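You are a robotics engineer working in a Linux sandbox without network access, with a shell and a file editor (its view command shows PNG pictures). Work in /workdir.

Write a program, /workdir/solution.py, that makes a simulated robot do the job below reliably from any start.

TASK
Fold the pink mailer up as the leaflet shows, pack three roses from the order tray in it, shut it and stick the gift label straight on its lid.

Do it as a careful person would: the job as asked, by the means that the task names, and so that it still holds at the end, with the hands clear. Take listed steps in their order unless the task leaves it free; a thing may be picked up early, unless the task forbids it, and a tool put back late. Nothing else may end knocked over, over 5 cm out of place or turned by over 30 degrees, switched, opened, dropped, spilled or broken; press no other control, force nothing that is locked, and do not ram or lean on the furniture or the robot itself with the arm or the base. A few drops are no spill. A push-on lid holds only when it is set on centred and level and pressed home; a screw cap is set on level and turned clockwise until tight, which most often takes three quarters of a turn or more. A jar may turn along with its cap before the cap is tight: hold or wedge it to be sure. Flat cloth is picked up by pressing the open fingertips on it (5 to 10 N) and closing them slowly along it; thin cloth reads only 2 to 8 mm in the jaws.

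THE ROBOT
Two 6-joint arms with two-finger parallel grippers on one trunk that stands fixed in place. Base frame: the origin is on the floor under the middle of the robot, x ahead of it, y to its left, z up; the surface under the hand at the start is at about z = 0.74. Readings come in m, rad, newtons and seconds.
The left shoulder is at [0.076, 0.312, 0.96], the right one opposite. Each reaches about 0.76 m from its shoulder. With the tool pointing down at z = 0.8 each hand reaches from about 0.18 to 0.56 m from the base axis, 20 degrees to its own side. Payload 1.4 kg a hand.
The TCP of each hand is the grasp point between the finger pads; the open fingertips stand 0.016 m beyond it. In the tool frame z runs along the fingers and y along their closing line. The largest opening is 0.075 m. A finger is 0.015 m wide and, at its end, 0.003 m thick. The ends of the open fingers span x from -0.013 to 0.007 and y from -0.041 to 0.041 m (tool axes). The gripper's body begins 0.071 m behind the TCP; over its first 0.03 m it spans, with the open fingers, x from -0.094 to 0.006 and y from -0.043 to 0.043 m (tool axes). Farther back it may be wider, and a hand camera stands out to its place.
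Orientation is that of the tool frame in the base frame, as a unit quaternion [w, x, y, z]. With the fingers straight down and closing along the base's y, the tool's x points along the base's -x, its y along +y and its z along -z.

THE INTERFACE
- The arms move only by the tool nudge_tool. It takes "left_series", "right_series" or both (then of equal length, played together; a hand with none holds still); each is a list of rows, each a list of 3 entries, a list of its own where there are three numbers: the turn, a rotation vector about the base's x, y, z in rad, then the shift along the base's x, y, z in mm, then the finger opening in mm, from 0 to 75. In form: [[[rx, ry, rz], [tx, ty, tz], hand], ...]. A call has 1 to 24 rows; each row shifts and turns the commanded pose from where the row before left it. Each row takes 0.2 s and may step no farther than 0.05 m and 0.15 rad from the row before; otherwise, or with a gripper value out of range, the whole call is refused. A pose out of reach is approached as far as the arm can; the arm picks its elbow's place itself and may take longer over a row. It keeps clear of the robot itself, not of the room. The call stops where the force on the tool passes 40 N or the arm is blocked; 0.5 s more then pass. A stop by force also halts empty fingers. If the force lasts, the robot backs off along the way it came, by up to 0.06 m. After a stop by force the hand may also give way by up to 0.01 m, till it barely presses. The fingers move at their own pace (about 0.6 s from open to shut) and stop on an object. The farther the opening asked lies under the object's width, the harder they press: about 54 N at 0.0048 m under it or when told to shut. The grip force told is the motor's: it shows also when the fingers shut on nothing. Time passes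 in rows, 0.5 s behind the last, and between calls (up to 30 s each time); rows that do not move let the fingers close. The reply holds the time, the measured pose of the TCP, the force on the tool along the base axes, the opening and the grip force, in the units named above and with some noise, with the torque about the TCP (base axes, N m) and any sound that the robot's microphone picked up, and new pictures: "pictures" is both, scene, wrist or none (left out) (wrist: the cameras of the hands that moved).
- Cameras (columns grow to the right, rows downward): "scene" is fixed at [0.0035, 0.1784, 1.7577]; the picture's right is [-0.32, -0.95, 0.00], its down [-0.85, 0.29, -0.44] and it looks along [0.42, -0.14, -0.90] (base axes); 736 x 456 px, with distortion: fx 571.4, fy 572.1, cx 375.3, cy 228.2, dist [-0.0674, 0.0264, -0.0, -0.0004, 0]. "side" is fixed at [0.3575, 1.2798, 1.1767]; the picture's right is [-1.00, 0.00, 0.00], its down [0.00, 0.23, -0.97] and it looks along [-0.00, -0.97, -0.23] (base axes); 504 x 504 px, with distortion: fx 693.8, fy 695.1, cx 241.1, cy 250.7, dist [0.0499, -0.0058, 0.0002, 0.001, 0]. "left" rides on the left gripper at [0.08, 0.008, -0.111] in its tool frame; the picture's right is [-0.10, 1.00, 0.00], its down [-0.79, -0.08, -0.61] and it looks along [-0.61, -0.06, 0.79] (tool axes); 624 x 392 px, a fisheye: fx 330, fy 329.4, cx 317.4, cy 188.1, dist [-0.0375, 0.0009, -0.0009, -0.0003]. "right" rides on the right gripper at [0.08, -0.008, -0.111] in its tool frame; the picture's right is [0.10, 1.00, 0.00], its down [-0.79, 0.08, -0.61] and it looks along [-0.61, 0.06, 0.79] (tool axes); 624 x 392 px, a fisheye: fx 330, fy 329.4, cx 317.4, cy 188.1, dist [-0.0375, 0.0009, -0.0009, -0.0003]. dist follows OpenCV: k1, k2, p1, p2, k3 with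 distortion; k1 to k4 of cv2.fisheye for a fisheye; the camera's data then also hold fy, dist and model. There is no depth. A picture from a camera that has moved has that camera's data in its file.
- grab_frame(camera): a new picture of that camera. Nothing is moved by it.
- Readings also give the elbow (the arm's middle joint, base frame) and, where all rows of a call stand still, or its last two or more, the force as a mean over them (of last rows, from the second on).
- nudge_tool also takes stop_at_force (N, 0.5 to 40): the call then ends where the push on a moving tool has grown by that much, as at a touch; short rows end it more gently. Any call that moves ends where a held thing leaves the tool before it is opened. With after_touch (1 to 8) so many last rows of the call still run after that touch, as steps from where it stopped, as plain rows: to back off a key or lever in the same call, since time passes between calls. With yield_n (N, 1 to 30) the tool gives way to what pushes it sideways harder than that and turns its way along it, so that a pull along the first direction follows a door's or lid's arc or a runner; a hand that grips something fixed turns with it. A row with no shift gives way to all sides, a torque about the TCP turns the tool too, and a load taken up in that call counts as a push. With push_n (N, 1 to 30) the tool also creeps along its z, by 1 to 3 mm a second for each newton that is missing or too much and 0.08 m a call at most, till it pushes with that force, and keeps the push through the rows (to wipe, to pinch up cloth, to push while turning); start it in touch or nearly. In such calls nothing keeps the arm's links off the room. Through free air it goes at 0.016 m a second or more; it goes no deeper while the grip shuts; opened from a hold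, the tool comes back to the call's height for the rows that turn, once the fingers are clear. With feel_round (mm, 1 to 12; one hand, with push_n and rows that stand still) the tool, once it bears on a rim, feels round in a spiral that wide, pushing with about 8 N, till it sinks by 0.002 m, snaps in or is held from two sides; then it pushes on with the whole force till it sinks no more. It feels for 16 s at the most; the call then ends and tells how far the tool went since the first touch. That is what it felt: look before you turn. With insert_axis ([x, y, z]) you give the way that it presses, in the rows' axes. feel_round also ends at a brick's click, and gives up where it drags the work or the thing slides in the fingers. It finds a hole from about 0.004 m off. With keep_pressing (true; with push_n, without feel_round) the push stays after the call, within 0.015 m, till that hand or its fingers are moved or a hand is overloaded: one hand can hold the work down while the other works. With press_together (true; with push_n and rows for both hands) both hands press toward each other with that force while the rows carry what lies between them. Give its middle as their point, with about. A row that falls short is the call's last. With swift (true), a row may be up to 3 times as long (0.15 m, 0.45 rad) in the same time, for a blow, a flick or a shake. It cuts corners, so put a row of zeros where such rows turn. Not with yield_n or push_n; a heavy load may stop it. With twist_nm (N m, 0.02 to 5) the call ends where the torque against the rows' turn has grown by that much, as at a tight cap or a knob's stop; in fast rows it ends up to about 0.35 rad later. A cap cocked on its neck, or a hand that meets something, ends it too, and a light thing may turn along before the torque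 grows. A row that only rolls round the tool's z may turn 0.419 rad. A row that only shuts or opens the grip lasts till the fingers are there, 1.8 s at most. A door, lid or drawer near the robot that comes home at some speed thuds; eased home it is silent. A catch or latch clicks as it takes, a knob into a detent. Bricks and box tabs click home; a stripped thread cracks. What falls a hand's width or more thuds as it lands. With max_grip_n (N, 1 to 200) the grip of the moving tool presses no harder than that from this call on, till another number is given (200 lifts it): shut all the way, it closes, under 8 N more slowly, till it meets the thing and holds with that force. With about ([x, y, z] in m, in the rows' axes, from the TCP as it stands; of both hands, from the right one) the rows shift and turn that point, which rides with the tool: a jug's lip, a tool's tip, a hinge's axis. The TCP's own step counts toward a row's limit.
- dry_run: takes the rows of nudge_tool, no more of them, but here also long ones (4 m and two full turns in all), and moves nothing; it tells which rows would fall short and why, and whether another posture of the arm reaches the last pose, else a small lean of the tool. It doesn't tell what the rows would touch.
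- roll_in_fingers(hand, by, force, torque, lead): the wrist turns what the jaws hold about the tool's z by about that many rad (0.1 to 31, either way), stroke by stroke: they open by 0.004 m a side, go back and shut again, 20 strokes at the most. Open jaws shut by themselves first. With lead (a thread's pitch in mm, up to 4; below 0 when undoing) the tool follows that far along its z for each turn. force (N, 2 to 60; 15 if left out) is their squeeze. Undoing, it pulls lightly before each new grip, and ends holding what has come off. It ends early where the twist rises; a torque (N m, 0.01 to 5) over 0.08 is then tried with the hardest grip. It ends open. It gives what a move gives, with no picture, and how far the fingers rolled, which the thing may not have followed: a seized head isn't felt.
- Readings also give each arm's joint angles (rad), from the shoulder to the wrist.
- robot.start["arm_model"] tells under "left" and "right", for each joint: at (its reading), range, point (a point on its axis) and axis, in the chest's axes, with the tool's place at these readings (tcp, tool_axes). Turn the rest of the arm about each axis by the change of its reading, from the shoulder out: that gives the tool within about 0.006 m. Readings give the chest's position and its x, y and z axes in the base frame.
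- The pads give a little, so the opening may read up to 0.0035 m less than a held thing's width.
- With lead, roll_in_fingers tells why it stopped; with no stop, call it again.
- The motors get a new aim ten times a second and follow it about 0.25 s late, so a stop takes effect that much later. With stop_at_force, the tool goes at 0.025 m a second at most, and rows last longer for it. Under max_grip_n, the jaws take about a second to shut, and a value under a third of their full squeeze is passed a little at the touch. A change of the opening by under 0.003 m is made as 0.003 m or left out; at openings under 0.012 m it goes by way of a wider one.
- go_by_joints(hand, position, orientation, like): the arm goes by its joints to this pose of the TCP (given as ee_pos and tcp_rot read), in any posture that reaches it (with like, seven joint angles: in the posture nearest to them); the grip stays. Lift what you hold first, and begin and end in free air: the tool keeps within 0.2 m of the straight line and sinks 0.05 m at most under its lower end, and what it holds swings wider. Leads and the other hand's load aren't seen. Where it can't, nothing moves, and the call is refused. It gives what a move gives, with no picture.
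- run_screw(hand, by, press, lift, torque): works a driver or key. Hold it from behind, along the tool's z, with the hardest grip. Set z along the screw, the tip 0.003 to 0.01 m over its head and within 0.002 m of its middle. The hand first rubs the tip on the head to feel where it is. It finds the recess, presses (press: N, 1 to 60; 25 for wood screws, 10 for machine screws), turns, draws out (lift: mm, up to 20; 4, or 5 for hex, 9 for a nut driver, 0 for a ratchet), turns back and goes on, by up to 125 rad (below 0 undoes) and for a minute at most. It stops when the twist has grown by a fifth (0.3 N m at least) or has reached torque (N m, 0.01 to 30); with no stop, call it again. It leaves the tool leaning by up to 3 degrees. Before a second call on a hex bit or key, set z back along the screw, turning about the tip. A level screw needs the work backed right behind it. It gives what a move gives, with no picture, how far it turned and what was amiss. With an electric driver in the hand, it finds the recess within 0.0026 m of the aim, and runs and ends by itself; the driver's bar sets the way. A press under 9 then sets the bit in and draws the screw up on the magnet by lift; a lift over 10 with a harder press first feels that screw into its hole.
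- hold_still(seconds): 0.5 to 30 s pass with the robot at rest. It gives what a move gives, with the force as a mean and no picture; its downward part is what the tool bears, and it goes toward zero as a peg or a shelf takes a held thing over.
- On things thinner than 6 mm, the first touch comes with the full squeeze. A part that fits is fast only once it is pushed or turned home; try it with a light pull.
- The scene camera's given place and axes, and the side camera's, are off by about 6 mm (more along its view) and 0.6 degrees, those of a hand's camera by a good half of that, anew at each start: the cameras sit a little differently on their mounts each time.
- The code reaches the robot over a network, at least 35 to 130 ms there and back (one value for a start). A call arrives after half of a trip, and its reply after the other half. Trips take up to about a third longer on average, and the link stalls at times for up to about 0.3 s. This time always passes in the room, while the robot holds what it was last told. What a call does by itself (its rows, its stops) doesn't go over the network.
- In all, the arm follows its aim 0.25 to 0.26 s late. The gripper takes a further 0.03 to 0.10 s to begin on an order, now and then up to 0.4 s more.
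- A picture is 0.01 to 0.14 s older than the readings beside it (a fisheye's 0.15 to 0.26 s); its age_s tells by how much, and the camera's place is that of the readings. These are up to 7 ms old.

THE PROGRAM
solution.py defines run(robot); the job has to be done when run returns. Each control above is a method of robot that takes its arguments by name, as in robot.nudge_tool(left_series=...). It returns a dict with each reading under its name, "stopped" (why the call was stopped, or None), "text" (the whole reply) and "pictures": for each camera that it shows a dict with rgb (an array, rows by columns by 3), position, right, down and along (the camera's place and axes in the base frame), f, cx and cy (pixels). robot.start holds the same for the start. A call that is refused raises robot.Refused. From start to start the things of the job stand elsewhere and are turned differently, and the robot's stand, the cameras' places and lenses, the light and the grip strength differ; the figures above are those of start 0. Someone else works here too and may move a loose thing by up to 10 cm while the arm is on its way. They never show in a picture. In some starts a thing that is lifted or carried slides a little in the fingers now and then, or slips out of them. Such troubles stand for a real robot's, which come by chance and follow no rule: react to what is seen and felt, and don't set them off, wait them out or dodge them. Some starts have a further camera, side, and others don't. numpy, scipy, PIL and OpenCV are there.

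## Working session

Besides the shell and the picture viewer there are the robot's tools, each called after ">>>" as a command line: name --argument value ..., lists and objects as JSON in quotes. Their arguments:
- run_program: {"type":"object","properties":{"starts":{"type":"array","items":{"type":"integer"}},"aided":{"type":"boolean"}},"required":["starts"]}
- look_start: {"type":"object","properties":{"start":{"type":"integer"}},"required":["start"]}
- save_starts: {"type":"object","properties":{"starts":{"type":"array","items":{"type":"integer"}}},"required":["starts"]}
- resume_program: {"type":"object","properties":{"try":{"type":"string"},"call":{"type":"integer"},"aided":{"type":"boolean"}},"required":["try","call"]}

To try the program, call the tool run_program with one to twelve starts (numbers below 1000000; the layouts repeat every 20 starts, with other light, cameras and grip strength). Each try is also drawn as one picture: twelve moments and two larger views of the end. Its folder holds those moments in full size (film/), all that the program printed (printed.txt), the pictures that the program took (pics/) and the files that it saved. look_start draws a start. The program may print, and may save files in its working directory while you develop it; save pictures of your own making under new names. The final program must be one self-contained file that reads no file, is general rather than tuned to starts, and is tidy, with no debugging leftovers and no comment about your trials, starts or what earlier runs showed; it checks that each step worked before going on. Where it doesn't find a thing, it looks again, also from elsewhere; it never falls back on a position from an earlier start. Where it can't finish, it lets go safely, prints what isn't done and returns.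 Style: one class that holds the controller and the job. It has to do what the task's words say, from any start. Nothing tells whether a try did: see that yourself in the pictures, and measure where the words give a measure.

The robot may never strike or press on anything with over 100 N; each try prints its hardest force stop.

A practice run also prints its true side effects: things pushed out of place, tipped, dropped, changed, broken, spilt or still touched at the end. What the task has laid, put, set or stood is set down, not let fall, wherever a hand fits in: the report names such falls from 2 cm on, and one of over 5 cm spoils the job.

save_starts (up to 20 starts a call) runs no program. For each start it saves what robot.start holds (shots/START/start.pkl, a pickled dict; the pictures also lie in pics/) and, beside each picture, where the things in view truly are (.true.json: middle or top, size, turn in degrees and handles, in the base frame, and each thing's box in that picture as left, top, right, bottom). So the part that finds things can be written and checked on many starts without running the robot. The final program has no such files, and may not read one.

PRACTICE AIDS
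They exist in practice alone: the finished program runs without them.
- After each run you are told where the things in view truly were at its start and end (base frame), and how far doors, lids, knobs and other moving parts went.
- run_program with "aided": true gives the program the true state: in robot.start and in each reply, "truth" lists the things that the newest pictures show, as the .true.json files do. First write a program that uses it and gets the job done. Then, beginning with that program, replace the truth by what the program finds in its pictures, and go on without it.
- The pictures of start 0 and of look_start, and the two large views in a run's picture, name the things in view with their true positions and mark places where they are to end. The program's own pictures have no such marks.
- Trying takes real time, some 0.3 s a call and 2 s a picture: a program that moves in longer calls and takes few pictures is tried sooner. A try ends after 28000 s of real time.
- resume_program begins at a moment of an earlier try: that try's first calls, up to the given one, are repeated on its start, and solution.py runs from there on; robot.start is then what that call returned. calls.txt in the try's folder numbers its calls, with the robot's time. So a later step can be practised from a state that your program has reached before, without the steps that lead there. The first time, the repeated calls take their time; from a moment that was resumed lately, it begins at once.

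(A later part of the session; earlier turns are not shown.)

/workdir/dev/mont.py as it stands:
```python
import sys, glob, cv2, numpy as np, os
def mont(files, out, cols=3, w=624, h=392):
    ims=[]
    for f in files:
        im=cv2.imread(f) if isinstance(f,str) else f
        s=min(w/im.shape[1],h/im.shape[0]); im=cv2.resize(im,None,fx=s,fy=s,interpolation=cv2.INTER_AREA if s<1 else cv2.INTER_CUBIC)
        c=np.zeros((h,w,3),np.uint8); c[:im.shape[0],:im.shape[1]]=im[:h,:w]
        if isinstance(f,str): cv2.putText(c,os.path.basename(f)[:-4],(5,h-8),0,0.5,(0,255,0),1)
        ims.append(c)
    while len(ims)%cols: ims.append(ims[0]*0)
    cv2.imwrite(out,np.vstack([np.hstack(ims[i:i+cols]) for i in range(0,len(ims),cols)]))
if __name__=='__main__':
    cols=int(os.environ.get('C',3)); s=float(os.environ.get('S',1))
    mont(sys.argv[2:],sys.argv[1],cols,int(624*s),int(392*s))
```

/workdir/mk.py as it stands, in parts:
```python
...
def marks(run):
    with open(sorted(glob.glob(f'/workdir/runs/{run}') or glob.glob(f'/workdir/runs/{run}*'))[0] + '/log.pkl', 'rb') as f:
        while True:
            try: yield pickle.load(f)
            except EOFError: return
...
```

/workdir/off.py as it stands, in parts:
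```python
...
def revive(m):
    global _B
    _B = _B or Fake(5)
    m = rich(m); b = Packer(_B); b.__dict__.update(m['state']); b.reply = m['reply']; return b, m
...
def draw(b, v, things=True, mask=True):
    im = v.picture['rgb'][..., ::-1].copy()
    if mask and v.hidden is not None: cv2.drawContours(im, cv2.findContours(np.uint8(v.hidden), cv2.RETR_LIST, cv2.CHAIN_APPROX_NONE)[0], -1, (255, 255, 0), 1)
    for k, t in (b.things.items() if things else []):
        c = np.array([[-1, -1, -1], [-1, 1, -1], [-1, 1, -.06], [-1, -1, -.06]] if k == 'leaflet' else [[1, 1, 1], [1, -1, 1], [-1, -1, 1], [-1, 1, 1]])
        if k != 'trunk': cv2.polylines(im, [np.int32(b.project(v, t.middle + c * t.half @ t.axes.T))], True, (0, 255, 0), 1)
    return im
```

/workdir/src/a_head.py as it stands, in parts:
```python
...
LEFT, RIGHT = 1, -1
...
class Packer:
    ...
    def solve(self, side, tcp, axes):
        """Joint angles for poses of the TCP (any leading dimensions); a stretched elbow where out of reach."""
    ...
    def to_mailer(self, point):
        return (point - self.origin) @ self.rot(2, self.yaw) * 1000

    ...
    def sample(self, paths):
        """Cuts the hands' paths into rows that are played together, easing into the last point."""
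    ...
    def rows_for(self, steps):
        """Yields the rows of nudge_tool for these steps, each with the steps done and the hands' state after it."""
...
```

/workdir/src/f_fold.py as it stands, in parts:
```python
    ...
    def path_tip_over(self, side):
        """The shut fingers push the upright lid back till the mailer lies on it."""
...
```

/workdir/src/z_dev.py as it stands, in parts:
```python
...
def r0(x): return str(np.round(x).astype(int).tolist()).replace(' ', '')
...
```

>>> run_program --starts '[5,12,15,18]' --aided true

```text
start 5: the program ran to its end; ended at 546 s after 295 calls; force stops 0; side effects: gift mailer front is still touched; picture: runs/075_start5/film.png
truly, at the start (base frame, m): pink mailer middle [0.375, -0.074, 0.741], turned -93.0 degrees; rose middle [0.431, 0.299, 0.769], turned -173.0 degrees; pink mailer inside top [0.379, -0.075, 0.743], turned -93.0 degrees; rose middle [0.396, 0.232, 0.769], turned 117.0 degrees; rose middle [0.507, 0.288, 0.769], turned -103.0 degrees; gift label middle [0.42, -0.405, 0.815], turned -66.0 degrees; pink mailer front wall middle [0.293, -0.07, 0.741], turned to -0.0 degrees (shut 90.0, open 0.0); pink mailer right front ear middle [0.288, -0.178, 0.741], turned to -0.0 degrees (shut 90.0, open 0.0); pink mailer right outer wall middle [0.369, -0.191, 0.741], turned to 0.0 degrees (shut 90.0, open 0.0); pink mailer right wall top middle [0.367, -0.223, 0.741], turned to -0.0 degrees (shut 90.0, open 0.0); pink mailer right inner wall middle [0.365, -0.254, 0.741], turned to -0.0 degrees (shut 90.0, open 0.0); pink mailer back wall middle [0.458, -0.079, 0.741], turned to -0.0 degrees (shut 90.0, open 0.0); pink mailer right back ear middle [0.45, -0.187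, 0.741], turned to 0.0 degrees (shut 90.0, open 0.0); pink mailer left front ear middle [0.3, 0.038, 0.741], turned to -0.0 degrees (shut 90.0, open 0.0); pink mailer left outer wall middle [0.381, 0.043, 0.741], turned to 0.0 degrees (shut 90.0, open 0.0); pink mailer left wall top middle [0.383, 0.074, 0.741], turned to -0.0 degrees (shut 90.0, open 0.0)
truly, at the end (base frame, m): pink mailer middle [0.374, -0.116, 0.742], turned -96.0 degrees; rose middle [0.432, 0.299, 0.769], turned -173.0 degrees; pink mailer inside top [0.378, -0.116, 0.743], turned -96.0 degrees; rose middle [0.397, 0.232, 0.769], turned 117.0 degrees; rose middle [0.507, 0.288, 0.769], turned -103.0 degrees; gift label middle [0.42, -0.405, 0.815], turned -66.0 degrees; pink mailer left inner wall middle [0.383, -0.02, 0.799], turned to 61.3 degrees (shut 90.0, open 0.0); pink mailer right front ear middle [0.309, -0.218, 0.769], turned to 1.3 degrees (shut 90.0, open 0.0); pink mailer front wall middle [0.319, -0.11, 0.77], turned to 86.9 degrees (shut 90.0, open 0.0); pink mailer left wall top middle [0.386, 0.008, 0.789], turned to 53.1 degrees (shut 90.0, open 0.0); pink mailer left lid wing middle [0.444, -0.024, 0.851], turned to 0.0 degrees (shut 90.0, open 0.0); pink mailer left front ear middle [0.351, -0.028, 0.77], turned to 88.9 degrees (shut 90.0, open 0.0); pink mailer left outer wall middle [0.384, -0.01, 0.764], turned to 50.4 degrees (shut 90.0, open 0.0); pink mailer left back ear middle [0.415, -0.031, 0.77], turned to 83.3 degrees (shut 90.0, open 0.0); pink mailer right outer wall middle [0.363, -0.232, 0.742], turned to 0.8 degrees (shut 90.0, open 0.0); pink mailer right wall top middle [0.36, -0.264, 0.742], turned to 1.3 degrees (shut 90.0, open 0.0)
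truly, parts that move: pink mailer front wall turns from 90 (shut) to 0 (open) degrees: -0 at the start, -0 to 88.6 on the way, 86.9 at the end; pink mailer right front ear turns from 90 (shut) to 0 (open) degrees: -0 at the start, -0 to 4 on the way, 1.3 at the end; pink mailer right outer wall turns from 90 (shut) to 0 (open) degrees: 0 at the start, -0.1 to 4.9 on the way, 0.8 at the end; pink mailer right wall top turns from 90 (shut) to 0 (open) degrees: -0 at the start, -0 to 3.5 on the way, 1.3 at the end; pink mailer right inner wall turns from 90 (shut) to 0 (open) degrees: -0 at the start, -0.1 to -0 on the way, -0.1 at the end; pink mailer back wall turns from 90 (shut) to 0 (open) degrees: -0 at the start, -0 to 161.8 on the way, 85.7 at the end; pink mailer right back ear turns from 90 (shut) to 0 (open) degrees: 0 at the start, -76.1 to 0.1 on the way, -17 at the end; pink mailer left front ear turns from 90 (shut) to 0 (open) degrees: -0 at the start, -0 to 165 on the way, 88.9 at the end

start 12: the program ran to its end; ended at 555 s after 303 calls; force stops 0; side effects: gift mailer front is still touched; picture: runs/075_start12/film.png
truly, at the start (base frame, m): pink mailer middle [0.456, 0.0, 0.741], turned -122.0 degrees; rose middle [0.553, 0.367, 0.769], turned 53.0 degrees; pink mailer inside top [0.459, -0.002, 0.743], turned -122.0 degrees; rose middle [0.652, 0.292, 0.769], turned -167.0 degrees; rose middle [0.629, 0.365, 0.769], turned 123.0 degrees; gift label middle [0.543, -0.332, 0.815], turned -106.0 degrees; pink mailer right inner wall middle [0.361, -0.153, 0.741], turned to -0.0 degrees (shut 90.0, open 0.0); label feeder middle [0.587, -0.344, 0.777], turned -106.0 degrees; pink mailer right wall top middle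 [0.377, -0.126, 0.741], turned to -0.0 degrees (shut 90.0, open 0.0); pink mailer right back ear middle [0.467, -0.135, 0.741], turned to 0.0 degrees (shut 90.0, open 0.0); pink mailer right outer wall middle [0.394, -0.099, 0.741], turned to 0.0 degrees (shut 90.0, open 0.0); pink mailer right lid wing middle [0.544, -0.169, 0.741], turned to 0.0 degrees (shut 90.0, open 0.0); pink mailer right front ear middle [0.33, -0.049, 0.741], turned to -0.0 degrees (shut 90.0, open 0.0)
truly, at the end (base frame, m): pink mailer middle [0.413, 0.026, 0.741], turned -86.0 degrees; rose middle [0.553, 0.367, 0.769], turned 53.0 degrees; pink mailer inside top [0.417, 0.026, 0.743], turned -86.0 degrees; rose middle [0.652, 0.292, 0.769], turned -167.0 degrees; rose middle [0.629, 0.365, 0.769], turned 123.0 degrees; gift label middle [0.543, -0.332, 0.815], turned -106.0 degrees; pink mailer right front ear middle [0.365, -0.086, 0.769], turned to 1.3 degrees (shut 90.0, open 0.0); pink mailer front wall middle [0.358, 0.023, 0.77], turned to 88.6 degrees (shut 90.0, open 0.0); pink mailer right outer wall middle [0.42, -0.091, 0.742], turned to 0.8 degrees (shut 90.0, open 0.0); pink mailer right wall top middle [0.422, -0.122, 0.742], turned to 1.2 degrees (shut 90.0, open 0.0); pink mailer right back ear middle [0.481, -0.077, 0.769], turned to -16.7 degrees (shut 90.0, open 0.0); pink mailer back wall middle [0.467, 0.03, 0.77], turned to 89.1 degrees (shut 90.0, open 0.0); pink mailer right inner wall middle [0.424, -0.154, 0.743], turned to -0.0 degrees (shut 90.0, open 0.0); pink mailer right lid wing middle [0.474, -0.068, 0.852], turned to 0.1 degrees (shut 90.0, open 0.0); pink mailer lid middle [0.468, 0.03, 0.851], turned to 0.3 degrees (shut 90.0, open 0.0); pink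 mailer left front ear middle [0.376, 0.109, 0.769], turned to 89.3 degrees (shut 90.0, open 0.0)
truly, parts that move: pink mailer right inner wall turns from 90 (shut) to 0 (open) degrees: -0 at the start, -0 to -0 on the way, -0 at the end; pink mailer right wall top turns from 90 (shut) to 0 (open) degrees: -0 at the start, -0 to 2.1 on the way, 1.2 at the end; pink mailer right back ear turns from 90 (shut) to 0 (open) degrees: 0 at the start, -69.1 to 0.1 on the way, -16.7 at the end; pink mailer right outer wall turns from 90 (shut) to 0 (open) degrees: 0 at the start, -0.1 to 4.5 on the way, 0.8 at the end; pink mailer right lid wing turns from 90 (shut) to 0 (open) degrees: 0 at the start, 0 to 0.1 on the way, 0.1 at the end; pink mailer right front ear turns from 90 (shut) to 0 (open) degrees: -0 at the start, -0 to 4 on the way, 1.3 at the end; pink mailer left inner wall turns from 90 (shut) to 0 (open) degrees: -0 at the start, -0 to 1.3 on the way, 1.2 at the end; pink mailer left wall top turns from 90 (shut) to 0 (open) degrees: -0 at the start, -0 to 1.2 on the way, 1.2 at the end

start 15: the program ran to its end; ended at 648 s after 351 calls; force stops 0; side effects: gift mailer left side is still touched; gift mailer left inner is still touched; picture: runs/075_start15/film.png
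truly, at the start (base frame, m): pink mailer middle [0.311, -0.086, 0.741], turned -92.0 degrees; rose middle [0.402, 0.22, 0.769], turned 173.0 degrees; pink mailer inside top [0.315, -0.086, 0.743], turned -92.0 degrees; rose middle [0.405, 0.296, 0.769], turned 103.0 degrees; rose middle [0.334, 0.323, 0.769], turned 33.0 degrees; gift label middle [0.405, -0.322, 0.815], turned -101.0 degrees; pink mailer back wall middle [0.394, -0.089, 0.741], turned to -0.0 degrees (shut 90.0, open 0.0); pink mailer front wall middle [0.229, -0.084, 0.741], turned to -0.0 degrees (shut 90.0, open 0.0); pink mailer right outer wall middle [0.308, -0.203, 0.741], turned to 0.0 degrees (shut 90.0, open 0.0); pink mailer right back ear middle [0.389, -0.197, 0.741], turned to 0.0 degrees (shut 90.0, open 0.0); pink mailer right front ear middle [0.227, -0.192, 0.741], turned to -0.0 degrees (shut 90.0, open 0.0); pink mailer right wall top middle [0.307, -0.235, 0.741], turned to -0.0 degrees (shut 90.0, open 0.0); pink mailer left inner wall middle [0.317, 0.094, 0.741], turned to -0.0 degrees (shut 90.0, open 0.0); pink mailer left outer wall middle [0.315, 0.031, 0.741], turned to 0.0 degrees (shut 90.0, open 0.0); pink mailer left wall top middle [0.316, 0.063, 0.741], turned to -0.0 degrees (shut 90.0, open 0.0); pink mailer right inner wall middle [0.306, -0.266, 0.741], turned to -0.0 degrees (shut 90.0, open 0.0)
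truly, at the end (base frame, m): pink mailer middle [0.374, 0.013, 0.742], turned -95.0 degrees; rose middle [0.402, 0.22, 0.769], turned 173.0 degrees; pink mailer inside top [0.378, 0.013, 0.743], turned -95.0 degrees; rose middle [0.405, 0.296, 0.769], turned 103.0 degrees; rose middle [0.334, 0.323, 0.769], turned 33.0 degrees; gift label middle [0.405, -0.322, 0.815], turned -101.0 degrees; pink mailer left front ear middle [0.35, 0.101, 0.77], turned to 89.5 degrees (shut 90.0, open 0.0); pink mailer left inner wall middle [0.381, 0.095, 0.771], turned to 98.8 degrees (shut 90.0, open 0.0); pink mailer left outer wall middle [0.382, 0.101, 0.77], turned to 89.7 degrees (shut 90.0, open 0.0); pink mailer left wall top middle [0.381, 0.098, 0.799], turned to 81.6 degrees (shut 90.0, open 0.0); pink mailer right inner wall middle [0.365, -0.084, 0.799], turned to 62.0 degrees (shut 90.0, open 0.0); pink mailer left back ear middle [0.413, 0.095, 0.77], turned to 89.5 degrees (shut 90.0, open 0.0); pink mailer right wall top middle [0.363, -0.111, 0.788], turned to 52.1 degrees (shut 90.0, open 0.0); pink mailer right lid wing middle [0.423, -0.089, 0.852], turned to 0.1 degrees (shut 90.0, open 0.0); pink mailer right front ear middle [0.335, -0.069, 0.77], turned to 89.5 degrees (shut 90.0, open 0.0); pink mailer right outer wall middle [0.365, -0.093, 0.763], turned to 49.3 degrees (shut 90.0, open 0.0)
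truly, parts that move: pink mailer back wall turns from 90 (shut) to 0 (open) degrees: -0 at the start, -0 to 160.7 on the way, 87.5 at the end; pink mailer front wall turns from 90 (shut) to 0 (open) degrees: -0 at the start, -0 to 88.9 on the way, 86.5 at the end; pink mailer right outer wall turns from 90 (shut) to 0 (open) degrees: 0 at the start, -0.2 to 90.4 on the way, 49.3 at the end; pink mailer right back ear turns from 90 (shut) to 0 (open) degrees: 0 at the start, -72.1 to 149.8 on the way, 85.5 at the end; pink mailer right front ear turns from 90 (shut) to 0 (open) degrees: -0 at the start, -0 to 163.6 on the way, 89.5 at the end; pink mailer right wall top turns from 90 (shut) to 0 (open) degrees: -0 at the start, -0 to 91.6 on the way, 52.1 at the end; pink mailer left inner wall turns from 90 (shut) to 0 (open) degrees: -0 at the start, -0 to 105.6 on the way, 98.8 at the end; pink mailer left outer wall turns from 90 (shut) to 0 (open) degrees: 0 at the start, 0 to 90.4 on the way, 89.7 at the end

start 18: the program ran to its end; ended at 430 s after 239 calls; force stops 0; side effects: gift mailer front is still touched; gift mailer left front ear is still touched; gift mailer left side is still touched; gift mailer right dust is still touched; picture: runs/075_start18/film.png
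truly, at the start (base frame, m): pink mailer middle [0.405, -0.107, 0.741], turned -96.0 degrees; rose middle [0.407, 0.222, 0.769], turned 110.0 degrees; pink mailer inside top [0.409, -0.107, 0.743], turned -96.0 degrees; rose middle [0.451, 0.285, 0.769], turned 180.0 degrees; rose middle [0.524, 0.264, 0.769], turned -110.0 degrees; gift label middle [0.505, -0.383, 0.815], turned -83.0 degrees; pink mailer right front ear middle [0.312, -0.206, 0.741], turned to -0.0 degrees (shut 90.0, open 0.0); pink mailer right outer wall middle [0.392, -0.223, 0.741], turned to 0.0 degrees (shut 90.0, open 0.0); pink mailer front wall middle [0.323, -0.098, 0.741], turned to -0.0 degrees (shut 90.0, open 0.0); pink mailer right wall top middle [0.389, -0.255, 0.741], turned to -0.0 degrees (shut 90.0, open 0.0); pink mailer left front ear middle [0.335, 0.01, 0.741], turned to -0.0 degrees (shut 90.0, open 0.0); pink mailer right inner wall middle [0.385, -0.286, 0.741], turned to -0.0 degrees (shut 90.0, open 0.0); pink mailer left inner wall middle [0.424, 0.072, 0.741], turned to -0.0 degrees (shut 90.0, open 0.0); pink mailer right back ear middle [0.474, -0.223, 0.741], turned to 0.0 degrees (shut 90.0, open 0.0); pink mailer left wall top middle [0.42, 0.041, 0.741], turned to -0.0 degrees (shut 90.0, open 0.0); pink mailer back wall middle [0.487, -0.116, 0.741], turned to -0.0 degrees (shut 90.0, open 0.0)
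truly, at the end (base frame, m): pink mailer middle [0.241, -0.04, 0.819], turned -72.0 degrees; rose middle [0.407, 0.222, 0.769], turned 110.0 degrees; pink mailer inside top [0.245, -0.04, 0.822], turned -72.0 degrees; rose middle [0.451, 0.285, 0.769], turned 180.0 degrees; rose middle [0.524, 0.264, 0.769], turned -110.0 degrees; gift label middle [0.505, -0.383, 0.815], turned -83.0 degrees; pink mailer right front ear middle [0.232, -0.151, 0.783], turned to -5.5 degrees (shut 90.0, open 0.0); pink mailer front wall middle [0.204, -0.058, 0.831], turned to 128.3 degrees (shut 90.0, open 0.0); pink mailer left inner wall middle [0.19, 0.098, 0.92], turned to -0.9 degrees (shut 90.0, open 0.0); pink mailer right outer wall middle [0.274, -0.14, 0.77], turned to 4.2 degrees (shut 90.0, open 0.0); pink mailer left wall top middle [0.199, 0.077, 0.899], turned to -1.3 degrees (shut 90.0, open 0.0); pink mailer left front ear middle [0.167, 0.03, 0.88], turned to -20.3 degrees (shut 90.0, open 0.0); pink mailer right wall top middle [0.282, -0.169, 0.758], turned to 8.8 degrees (shut 90.0, open 0.0); pink mailer left outer wall middle [0.209, 0.055, 0.878], turned to 17.0 degrees (shut 90.0, open 0.0); pink mailer back wall middle [0.298, -0.041, 0.857], turned to 74.3 degrees (shut 90.0, open 0.0); pink mailer right back ear middle [0.333, -0.13, 0.808], turned to -13.0 degrees (shut 90.0, open 0.0)
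truly, parts that move: pink mailer right front ear turns from 90 (shut) to 0 (open) degrees: -0 at the start, -5.5 to 3.9 on the way, -5.5 at the end; pink mailer right outer wall turns from 90 (shut) to 0 (open) degrees: 0 at the start, -5.4 to 6.7 on the way, 4.2 at the end; pink mailer front wall turns from 90 (shut) to 0 (open) degrees: -0 at the start, -123.7 to 128.3 on the way, 128.3 at the end; pink mailer right wall top turns from 90 (shut) to 0 (open) degrees: -0 at the start, -0 to 8.9 on the way, 8.8 at the end; pink mailer left front ear turns from 90 (shut) to 0 (open) degrees: -0 at the start, -20.5 to 1.4 on the way, -20.3 at the end; pink mailer right inner wall turns from 90 (shut) to 0 (open) degrees: -0 at the start, -0 to -0 on the way, 0 at the end; pink mailer left inner wall turns from 90 (shut) to 0 (open) degrees: -0 at the start, -0.9 to 1.4 on the way, -0.9 at the end; pink mailer right back ear turns from 90 (shut) to 0 (open) degrees: 0 at the start, -76.3 to 0.7 on the way, -13 at the end
```

```bash
cd /workdir && T=19 ./lg 4
```

```text
075_start12
263 fold_ear l [-11,149,68] d=[-1,0,0] F=[2,0,-2] g=0.0 bw=75 lbe=84
269 LOOK fold_ear 
271 play l [-35,60,28] d=[6,2,0] F=[2,3,1] g=0.0 lfe=167
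273 fold_ear l [12,146,73] d=[4,-3,2] F=[-1,-1,-3] g=0.0 bw=73 l=4 lfe=96
274 travel bw=75 l=0
279 LOOK fold_ear 
282 play l [118,173,116] d=[0,3,0] F=[-8,-2,0] g=0.0 bw=89
288 LOOK nudge_back_wall 
290 roll_side_wall r [-55,-67,21] d=[-6,-6,-7] F=[3,2,0] g=2.1 box=[1,-14,-1] row=3 tilt=3
291 roll_side_wall l [-15,198,8] d=[-3,-5,-2] F=[0,2,1] g=0.0 
292 roll_side_wall l [-12,197,14] d=[0,-5,2] F=[2,0,-2] g=0.0 box=[0,-15,-2] fw=89 row=1 tilt=0
292 roll_side_wall r [-58,-66,18] d=[-9,-8,-7] F=[-2,-4,8] g=2.1 
295 roll_side_wall l [-17,76,17] d=[-5,-9,-3] F=[0,-5,0] g=2.5 box=[-1,-8,-1] bw=88 l=2 lfe=89
296 roll_side_wall l [-16,83,18] d=[-4,-2,-2] F=[0,-1,-1] g=26.4 
297 release l [-49,83,79] d=[1,-2,0] F=[3,-2,-1] g=26.4 bw=92 l=-5
298 travel box=[-1,-7,-1] bw=89 l=0
303 LOOK roll_side_wall 
EXC Failed('the left wall does not lock') ['fold_mailer:1321', 'lock_side:1298', 'until:894']
end t 555.1 cpu 24
075_start15
325 fold_ear r [9,-148,69] d=[0,1,0] F=[-1,1,-3] g=0.0 fw=89 l=-1 rfe=164
326 travel box=[-2,3,-1] bw=88 fw=88 l=0
331 LOOK fold_ear 
333 roll_side_wall l [-10,88,23] d=[-8,7,-6] F=[3,-2,0] g=8.6 box=[-1,1,0] lift=4 tilt=5
334 roll_side_wall r [-13,-201,10] d=[-1,2,0] F=[-2,-3,2] g=0.0 box=[0,2,0] lift=3 tilt=6
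335 roll_side_wall r [-11,-198,13] d=[1,4,1] F=[-1,-3,-4] g=0.0 box=[1,2,0] l=1 lift=0 lwt=82 riw=5 row=10 rwt=5 tilt=0
335 roll_side_wall l [-9,87,22] d=[-7,9,-6] F=[-3,4,7] g=8.6 
   !! 338 ['stopped in row 12 (right hand): the held thing left the tool; the commanded pose is now the measured one']
339 roll_side_wall r [-18,-84,18] d=[-6,1,-2] F=[-2,-5,4] g=8.3 box=[1,-3,1] bw=86 rbe=90 rfe=90 riw=110 row=90 rwt=70
340 roll_side_wall r [-16,-85,19] d=[-4,0,-1] F=[-1,-3,0] g=26.5 rbe=89 rfe=89 riw=95 row=89
341 release r [-49,-84,79] d=[1,1,1] F=[1,1,-2] g=25.7 box=[-1,-4,0] fw=86 riw=62 row=51 rwt=52
342 travel bw=88 l=0
347 LOOK roll_side_wall 
348 travel bw=87 l=2 rbe=86
349 play r [0,-85,68] d=[0,0,-1] F=[1,-1,2] g=0.0 bw=89
350 press r [-2,-86,59] d=[-2,-1,-2] F=[1,-1,14] g=0.0 riw=66 row=49 rwt=55
351 release r [-5,-94,89] d=[3,-2,0] F=[0,2,0] g=0.0 bw=88 l=-1 rfe=90 riw=62 rwt=52
EXC Failed('the right wall does not lock') ['fold_mailer:1323', 'lock_side:1298', 'until:894']
end t 648.4 cpu 23
075_start18
212 play r [52,-48,158] d=[0,0,-1] F=[-1,0,1] g=60.0 box=[0,-1,0]
213 grip r [52,-48,157] d=[1,-1,-2] F=[-2,-1,1] g=2.2 box=[1,-1,0] bw=83
215 raise_front_wall r [-44,-39,26] d=[11,9,1] F=[1,1,11] g=2.2 box=[-191,10,0] bw=139 fw=-124 l=69 lift=3 rbe=-10 rfe=2 row=-2 tilt=152
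216 travel fw=-123 l=68 lift=4 rbe=-13 tilt=153
221 LOOK raise_front_wall box=[-192,11,0] bw=140 lift=3 rbe=-15
223 travel box=[-46,35,11] bw=114 fw=-71 l=37 lfe=1 lift=35 low=2 rbe=-11 rfe=1 row=2 tilt=152
224 play r [134,-49,71] d=[5,-2,6] F=[-1,-1,4] g=60.0 box=[-31,32,25] bw=131 l=38 lift=36 rbe=-9 row=7 tilt=169
225 settle r [130,-48,67] d=[1,0,2] F=[1,-1,4] g=60.0 box=[-34,36,23] bw=135 lift=35 tilt=173
226 settle r [130,-48,66] d=[1,-1,1] F=[0,-2,3] g=60.0 lift=36 tilt=174
227 grip r [129,-48,65] d=[0,0,-1] F=[1,0,3] g=0.0 box=[-33,35,24] bw=126 lift=35 rbe=-13 row=2 tilt=163
228 release r [93,-72,75] d=[-5,1,-8] F=[1,2,-4] g=59.7 box=[-34,47,16] bw=119 l=37 rbe=-11 tilt=156
229 travel lift=34 low=3 rbe=-12 tilt=155
234 LOOK raise_front_wall 
235 travel box=[-1,2,-1] tilt=154
236 play r [149,-48,104] d=[-1,-1,0] F=[0,0,1] g=59.7 box=[-1,1,0] bw=118
237 grip r [149,-48,103] d=[-1,0,-1] F=[-1,-2,2] g=2.0 box=[0,-1,0] fw=-70 lift=35 rbe=-14 tilt=155
   !! 239 ['the right forearm leant on something, up to 39 N', 'hardest press of base, trunk or arm so far: 45 N', 'stopped in row 18 (right hand): the arm was blocked; the commanded pose is now the measured one']
EXC Failed('the arm met something') ['fold_mailer:1320', 'raise_walls:1258', 'until:892', 'raise_front_wall:1240', 'go:419', 'move:1547', 'move:414']
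end t 430.1 cpu 18
075_start5
269 travel l=0
274 LOOK nudge_back_wall 
276 roll_side_wall r [-54,-55,29] d=[0,1,0] F=[-1,2,8] g=2.2 box=[2,-3,-1] fw=87 lift=5 row=3 rwt=2 tilt=5
277 roll_side_wall l [-12,201,13] d=[0,-2,3] F=[-2,0,3] g=0.0 box=[2,-4,-1]
278 roll_side_wall l [-12,199,15] d=[0,-3,3] F=[0,2,-4] g=0.0 box=[1,-6,-1] lift=0 liw=4 low=7 lwt=4 row=1 rwt=1 tilt=0
278 roll_side_wall r [-56,-57,23] d=[-2,-4,-2] F=[-1,-7,10] g=2.2 
   !! 281 ['stopped in row 12 (left hand): the held thing left the tool; the commanded pose is now the measured one']
282 roll_side_wall l [-17,79,15] d=[-5,-6,-5] F=[1,-2,-2] g=8.5 box=[1,-2,0] bw=86 fw=86 l=-1 lbe=90 lfe=90 liw=111 low=90 lwt=69
283 roll_side_wall l [-17,83,16] d=[-5,-2,-4] F=[0,-2,-2] g=26.5 fw=87 lbe=89 lfe=89 liw=99 low=89 lwt=70
284 release l [-50,86,76] d=[0,1,-2] F=[3,-3,-1] g=26.5 box=[0,-2,0] bw=84 l=2 lbe=83 liw=61 low=51 lwt=53
285 travel box=[1,-2,0] bw=86 l=0
290 LOOK roll_side_wall 
291 travel bw=87 l=-2
292 play l [1,86,70] d=[1,1,1] F=[1,0,2] g=0.0 box=[0,-1,0] l=-3
293 settle l [0,86,68] d=[0,1,-1] F=[0,1,3] g=0.0 
294 press l [-2,84,59] d=[-2,-1,-2] F=[0,1,15] g=0.0 l=-2 liw=64 low=50 lwt=56
295 release l [-4,91,89] d=[4,-2,0] F=[2,-3,-1] g=0.0 l=-1 liw=61 lwt=53
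EXC Failed('the left wall does not lock') ['fold_mailer:1321', 'lock_side:1298', 'until:894']
end t 545.9 cpu 22
```

```bash
cd /workdir && cat exp/x19.py exp/x20.py; grep -B4 -A3 "click" runs/0[45]*/log.txt | cut -c6-200 | tail -50; grep -B7 -A5 click runs/075_start15/log.txt | cut -c1-200
```

```text
class Exp(Dev):
    def exp(s):
        h = RIGHT; o = LEFT; W = ('wall', BACK)
        def go(h, *P, **k):
            if not s.go(h, *P, pictures='wrist', **k): s.move({h: P[-1:], o: [hold]}, pictures='wrist', **k)
        hold = s.way[o]; s.sync(); T = lambda a, g=0, d=0, **k: s.on_wing(h, a, g, 45, d, **k)
        go(h, T(0, 50, 90, speed=25), T(0, 50)); go(h, T(0), hold=4, tag='grip')
        go(h, *[T(a) for a in (15, 30, 45)], tag='45'); go(h, *[T(a) for a in (60, 75, 90, 100)], hold=15, tag='100'); s.snap('side')
        go(h, T(75), T(50), T(50, 30), T(50, 30, 80), s.aside(h), tag='off'); s.sync()
        P = s.path_fold_wing(h)
        go(h, P[0], s.eased(P[3], speed=15)); go(h, *P[5:9], tag='wing90'); go(h, *P[9:12], tag='wing135'); go(h, *P[12:14], tag='w'); go(h, *P[14:], hold=8, tag='pinch')
        go(h, s.eased(P[13]), s.eased(P[10]), s.eased(P[6]), s.at(h, (52, 170, 110), (90, 0, 50), 70), s.aside(h), tag='off'); s.snap('side'); s.sync()
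class Exp(Dev):
    def exp(s):
        h = RIGHT; o = LEFT; W = ('wall', BACK)
        def go(h, *P, **k):
            if not s.go(h, *P, pictures='wrist', **k): s.move({h: P[-1:], o: [hold]}, pictures='wrist', **k)
        hold = s.way[o]; s.sync(); T = lambda a, g=0, d=0, **k: s.on_wing(h, a, g, 45, d, **k)
        def w(z, gap, f=0, speed=25, u=-22): return s.at(h, (u, 85, z), (0, -38, 0), gap, (0, 0, -f), speed=speed)
        go(h, s.at(h, (-60, 180, 130), (0, -38, 10)), w(85, 30, u=-40), w(38, 30, speed=12)); go(h, w(38, 0), hold=4, tag='grip')
        go(o, s.eased(hold)._replace(gap=30), hold=2, tag='open'); go(o, s.at(o, (-30, 85, 90), (0, -33, 0), 30), s.at(o, (-40, 180, 140), (0, -30, 10), 30), s.aside(o))
        hold = w(38, 0, 8); h, o = o, h; go(o, hold, tag='push'); s.sync()
        go(h, T(0, 50, 90, speed=25), T(0, 50)); go(h, T(0), hold=4, tag='grip')
        go(h, *[T(a) for a in (15, 30, 45, 60, 75)], hold=10, tag='75')
        go(h, T(60), T(38), T(38, 30), T(38, 30, 80), s.aside(h), tag='off'); s.sync()
        P = s.path_fold_wing(h)
        go(h, P[0], s.eased(P[2], speed=15)); go(h, *P[4:9], tag='wing90'); go(h, *P[9:12], tag='wing135'); go(h, *P[12:14], tag='w'); go(h, *P[14:], hold=4, tag='pinch')
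        go(h, s.eased(P[13]), s.eased(P[10]), s.eased(P[6]), s.at(h, (52, 170, 110), (90, 0, 50), 70), s.aside(h), tag='off'); s.snap('side'); s.sync()
        s.say(s.things['roses'])
051_start5/log.txt-95 near(tk:4 lfe:6 low:6 lwt:4 liw:6 llw:8) l [-11,87,64] d=[-6,2,-2] F=[0,0,2] g=0.0 box=(0,0,0,0) liw=103 lwt=76
051_start5/log.txt-96 press1 l [-12,87,60] d=[-7,2,-1] F=[-1,1,4] g=0.0 bw=89 l=4 liw=101 lwt=78
051_start5/log.txt-97 press3 l [-12,87,60] d=[-7,2,-1] F=[-1,0,7] g=0.0 liw=100 lwt=79
051_start5/log.txt:   !! ['heard: click, click']
051_start5/log.txt-98 press6 l [-12,87,59] d=[-7,2,-2] F=[0,1,10] g=0.0 lwt=80
051_start5/log.txt-99 press10 l [-14,86,58] d=[-9,1,-3] F=[-1,1,15] g=0.0 
051_start5/log.txt-100 press15 l [-15,86,57] d=[-10,1,-4] F=[-2,0,18] g=0.0 

054_start5/log.txt-134 near(rfe:8 rbe:9 row:6 rwt:4 riw:6) r [1,-86,66] d=[1,-1,0] F=[0,1,2] g=0.0 box=(0,0,0,0) l=0 riw=103 rwt=76
054_start5/log.txt:   !! ['heard: click, click']
054_start5/log.txt-135 press r [0,-86,59] d=[0,-1,-2] F=[-1,0,14] g=0.0 fw=88 riw=99 rwt=80
054_start5/log.txt-136 near(rfe:4 rbe:5 row:2 rwt:0 riw:2) r [12,-205,178] d=[2,0,-2] F=[-5,1,-1] g=0.0 bw=89 fw=89
054_start5/log.txt-137 near(rlw:6) r [80,-101,113] d=[2,-2,-5] F=[5,-2,-1] g=69.5 
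259 roll_side_wall l [-17,85,17] d=[-5,0,-3] F=[2,-2,-2] g=25.5 bw=85 l=3 liw=103 lwt=76
260 release l [-49,85,79] d=[2,0,1] F=[4,-2,-2] g=25.5 liw=102
261 travel bw=86 l=0
266 LOOK roll_side_wall 
267 travel bw=85 l=3 lwt=78
268 play l [1,86,70] d=[1,1,1] F=[1,-1,2] g=0.0 
269 settle l [0,85,70] d=[0,0,1] F=[1,0,1] g=0.0 
   !! 270 ['heard: click, click']
270 press l [-1,85,60] d=[-1,0,-1] F=[-1,2,16] g=0.0 bw=87 l=2 liw=99 lwt=80
271 release l [-6,89,91] d=[2,-4,2] F=[3,-1,-1] g=0.0 
272 travel bw=88 l=0
277 LOOK lock_side 
place [332,-128,-16] [336,-131,-19] [52,2]
```

```bash
cd /workdir && grep -A16 "LOOK turn_lid" runs/075_start18/log.txt | cut -c1-200; grep place runs/075_start18/log.txt; for r in 12 15 5; do grep -A12 "LOOK turn_lid" runs/075_start$r/log.txt | grep -E "tilt|grip" | cut -c1-200; done; cat > tmp/v.py <<'E'
from off import *
run, a, z = sys.argv[1], int(sys.argv[2]), int(sys.argv[3]); ims = []
for m in marks(run):
    if m['tag'] in ('fit', 'at') and a <= m['n'] <= z:
        b, m = revive(m)
        for v in m.get('views') or [m['view']]: ims.append(draw(b, v, False, False))
mont(ims, 'tmp/a.png', 3, 520, 326)
E
./py tmp/v.py 075_start18 200 222
```

```text
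199 LOOK turn_lid_over 
200 release r [-20,-157,40] d=[0,1,0] F=[0,1,-2] g=0.0 rwt=1
201 travel bw=96 l=4 liw=1 lwt=1
202 travel bw=98 fw=2 l=2
204 play l [227,1,113] d=[3,1,-1] F=[0,0,-2] g=0.0 box=[38,-2,3] bw=82 fw=0 l=0 lbe=-29 lift=26 rbe=-37 tilt=89 tk=1
205 travel box=[13,-2,2]
210 LOOK tip_over 
211 travel rbe=-31
212 play r [52,-48,158] d=[0,0,-1] F=[-1,0,1] g=60.0 box=[0,-1,0]
213 grip r [52,-48,157] d=[1,-1,-2] F=[-2,-1,1] g=2.2 box=[1,-1,0] bw=83
215 raise_front_wall r [-44,-39,26] d=[11,9,1] F=[1,1,11] g=2.2 box=[-191,10,0] bw=139 fw=-124 l=69 lift=3 rbe=-10 rfe=2 row=-2 tilt=152
216 travel fw=-123 l=68 lift=4 rbe=-13 tilt=153
221 LOOK raise_front_wall box=[-192,11,0] bw=140 lift=3 rbe=-15
223 travel box=[-46,35,11] bw=114 fw=-71 l=37 lfe=1 lift=35 low=2 rbe=-11 rfe=1 row=2 tilt=152
224 play r [134,-49,71] d=[5,-2,6] F=[-1,-1,4] g=60.0 box=[-31,32,25] bw=131 l=38 lift=36 rbe=-9 row=7 tilt=169
225 settle r [130,-48,67] d=[1,0,2] F=[1,-1,4] g=60.0 box=[-34,36,23] bw=135 lift=35 tilt=173
226 settle r [130,-48,66] d=[1,-1,1] F=[0,-2,3] g=60.0 lift=36 tilt=174
place [406,-106,-6] [368,-55,20] [35557,23]
238 play l [184,10,46] d=[-40,10,-69] F=[-1,0,-1] g=0.0 box=[23,2,1] bw=81 l=0 lbe=-3 lift=11 rbe=-23 tilt=81
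250 grip r [30,-48,140] d=[-4,0,-2] F=[1,-1,0] g=2.1 box=[-3,0,-1] fw=1
252 raise_front_wall r [-63,-43,18] d=[-7,5,-7] F=[1,-1,9] g=2.1 box=[-7,12,1] fw=87 lift=0 rbe=-17 tilt=0
183 play l [223,2,109] d=[-1,2,-5] F=[4,-2,-2] g=0.0 box=[24,2,0] bw=81 l=0 lbe=-21 lift=15 rbe=-33 tilt=81
194 grip r [31,-46,145] d=[-3,2,-1] F=[-1,0,0] g=2.1 box=[-3,0,-1] rbe=-25
196 raise_front_wall r [-65,-42,23] d=[-9,6,-2] F=[-1,2,5] g=2.1 box=[-11,10,2] fw=88 lift=0 rbe=-16 tilt=1
208 play l [226,4,116] d=[2,4,1] F=[-1,0,-3] g=0.0 box=[30,-4,2] bw=80 l=-1 lbe=-24 lift=16 rbe=-34 tilt=47
209 travel box=[-3,-3,2] bw=84 fw=2 l=1 lbe=-25 lift=0 tilt=0
217 play l [225,3,117] d=[1,3,2] F=[-1,0,-3] g=0.0 box=[19,2,1] bw=82 fw=0 lift=22 tilt=77
```

View /workdir/tmp/a.png

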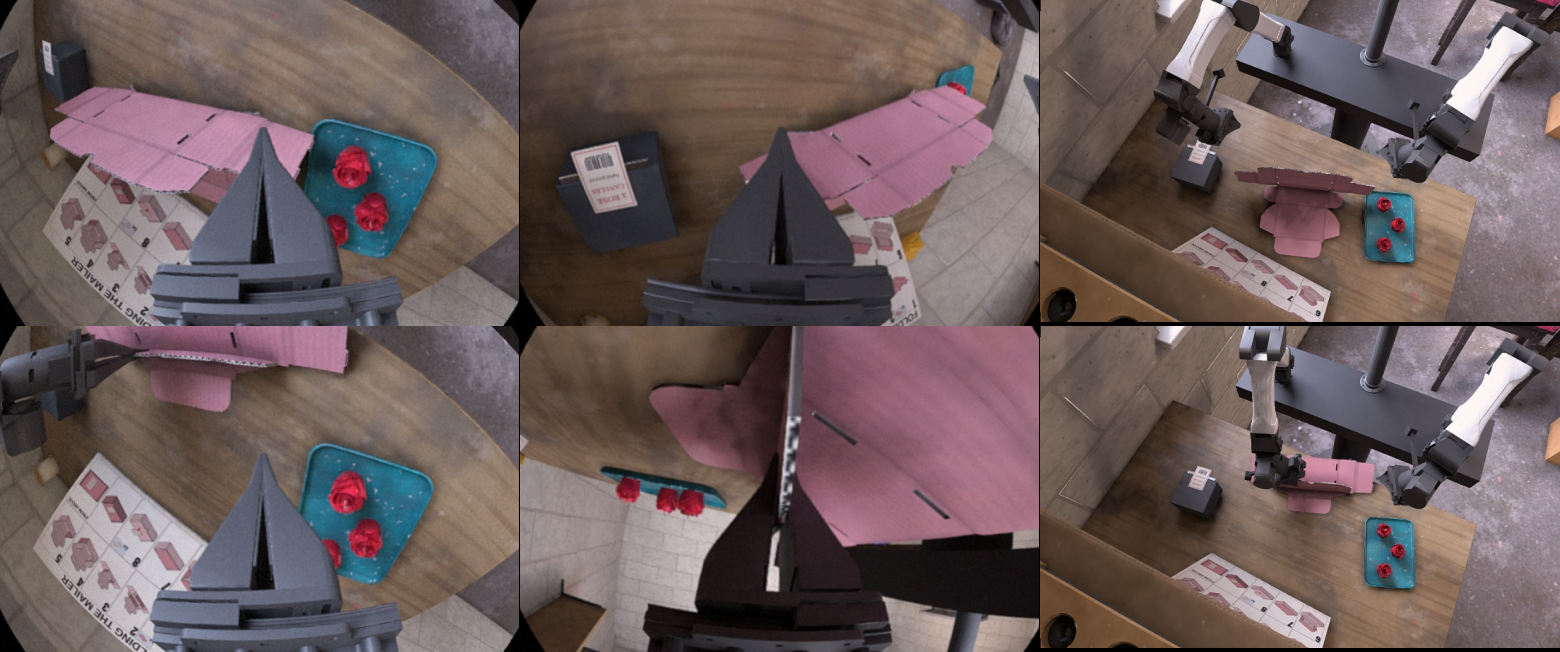

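```bash
cd /workdir && grep -B2 -A8 "LOOK turn_lid" runs/075_start12/log.txt | cut -c1-250; grep -E "place|lay_out|slide" runs/075_start12/log.txt | cut -c1-150; cat > tmp/t.py <<'E'
from off import *
m = [m for m in marks('075_start12') if m['tag'] == 'turn_lid_over'][-1]; b, m = revive(m)
print(b.origin * 1000, np.degrees(b.yaw), np.degrees(b.error[1][:6]))
P = b.path_tip_over(LEFT); b.way[LEFT] = P[0]
for row, n, st in b.rows_for(b.sample({LEFT: P[1:]})):
    q, h, c, o, w = st[LEFT]
    if n > 15: print(n, r0(np.degrees(q)), r0(np.degrees(b.solve(1, *c))), r0(b.to_mailer(w.point)), r0(b.to_mailer(c[0])))
m = [m for m in marks('075_start12') if m['tag'] == 'tip_over'][-1]
E
./py tmp/t.py; sed -n 238,239p runs/075_start12/calls.txt | cut -c1-300
```

```text
227 turn_lid_over l [84,161,168] d=[-1,1,-2] F=[-5,-2,-1] g=0.0 box=[-5,0,1] bw=95 fw=0 l=1 lbe=-22 rbe=-34
228 travel l=2
233 LOOK turn_lid_over 
234 release r [-19,-157,41] d=[1,2,2] F=[0,1,-3] g=0.0 rwt=1
235 travel bw=93 l=7 liw=1 lwt=1
236 travel bw=95 l=2
238 play l [184,10,46] d=[-40,10,-69] F=[-1,0,-1] g=0.0 box=[23,2,1] bw=81 l=0 lbe=-3 lift=11 rbe=-23 tilt=81
239 travel box=[-2,3,2] lbe=-2 lift=10
244 LOOK tip_over 
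246 travel rbe=-22
247 play r [34,-46,143] d=[1,2,2] F=[1,0,2] g=60.0 box=[0,-1,0]
place [444,-1,-32] [383,19,3] [148889,27]
115 slide l [-134,78,4] d=[-8,4,1] F=[4,4,2] g=0.0 box=[-46,-2,22] fw=0
115 slide r [-1,-102,3] d=[-2,3,0] F=[-1,-5,7] g=0.0 
124 LOOK lay_out_blank 
135 slide l [-46,105,4] d=[-1,5,1] F=[5,3,4] g=0.0 box=[-13,-4,8] bw=0
135 slide r [2,-114,3] d=[-2,0,0] F=[-4,-1,8] g=0.0 
144 LOOK lay_out_blank 
154 slide l [-15,113,3] d=[2,5,0] F=[7,1,5] g=0.0 box=[-2,0,1] bw=0
154 slide r [-1,-112,2] d=[-4,-1,-1] F=[-4,-1,8] g=0.0 
163 LOOK lay_out_blank 
place [402,33,4] None [0,0]
[386.1  17.7 740. ] 1.2494770066105876 [-0.2  0.6  1.   0.  -0.2  0.4]
16.0 [-27,16,110,6,-13,35] [-27,17,109,7,-13,34] [63,0,185] [73,10,198]
17.0 [-26,18,107,8,-14,34] [-26,19,105,9,-14,33] [72,0,187] [82,11,199]
18.0 [-26,20,103,10,-15,33] [-25,21,102,11,-15,33] [82,0,188] [92,11,200]
19.0 [-25,22,100,11,-16,33] [-24,23,99,12,-16,32] [92,0,185] [102,12,197]
20.0 [-24,25,97,13,-16,32] [-24,26,96,14,-17,32] [101,0,183] [111,12,193]
21.0 [-23,27,94,15,-17,32] [-23,28,93,15,-18,31] [111,0,180] [121,12,190]
22.0 [-23,30,90,16,-18,31] [-22,31,89,17,-19,31] [120,0,177] [130,13,187]
23.0 [-22,32,87,18,-19,31] [-22,33,86,19,-19,30] [130,0,174] [139,13,184]
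24.0 [-22,35,83,20,-19,31] [-21,36,82,20,-20,30] [138,0,169] [148,14,178]
25.0 [-21,37,80,21,-20,30] [-21,39,79,22,-21,29] [147,0,164] [156,14,172]
26.0 [-21,40,76,23,-21,30] [-20,41,76,24,-21,29] [155,0,159] [164,14,167]
27.0 [-20,43,73,25,-21,29] [-20,44,72,25,-22,29] [164,0,154] [172,14,161]
28.0 [-20,46,68,27,-22,29] [-19,47,68,28,-23,28] [172,0,149] [181,15,156]
29.0 [-19,49,65,28,-23,28] [-19,50,64,29,-23,28] [179,0,142] [187,15,148]
30.0 [-19,52,61,30,-23,28] [-18,53,60,31,-24,27] [186,0,134] [194,15,140]
31.0 [-19,55,57,32,-24,28] [-18,56,56,33,-24,27] [193,0,127] [200,16,133]
32.0 [-18,58,52,34,-24,27] [-18,59,51,35,-25,27] [200,0,120] [207,16,125]
33.0 [-18,62,46,37,-25,27] [-17,63,46,38,-25,26] [207,0,113] [213,16,117]
34.0 [-18,65,42,39,-25,27] [-17,66,42,40,-26,26] [211,0,106] [217,16,110]
35.0 [-18,68,37,42,-25,26] [-17,69,37,42,-26,26] [215,0,99] [221,17,103]
36.0 [-17,72,30,45,-26,26] [-17,73,30,45,-26,25] [220,0,92] [225,17,95]
36.5 [-17,78,19,51,-26,26] [-17,76,29,48,-26,25] [224,0,85] [213,21,69]
37.0 [-17,78,19,51,-26,26] [-17,80,26,51,-27,25] [224,0,85] [202,26,44]
38.0 [-17,80,14,54,-26,26] [-17,81,26,55,-27,25] [224,0,95] [185,31,30]
38.333333333333336 [-17,74,22,50,-26,26] [-17,77,29,52,-27,25] [224,0,105] [199,26,60]
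38.666666666666664 [-17,74,22,50,-26,26] [-17,74,29,50,-27,25] [224,0,105] [213,22,90]
39.0 [-17,74,22,50,-26,26] [-17,72,26,49,-27,25] [224,0,105] [227,17,119]
39.5 [-17,76,18,52,-26,26] [-17,74,27,50,-27,25] [224,0,110] [215,21,94]
40.0 [-17,76,18,52,-26,26] [-17,77,26,53,-27,25] [224,0,110] [202,25,68]
41.0 [-17,78,14,55,-26,26] [-17,79,26,56,-27,25] [224,0,113] [188,29,49]
42.0 [-17,77,14,55,-26,26] [-17,76,26,56,-27,25] [224,0,115] [195,27,74]
238 435.2 s nudge_tool
239 439.2 s nudge_tool
```

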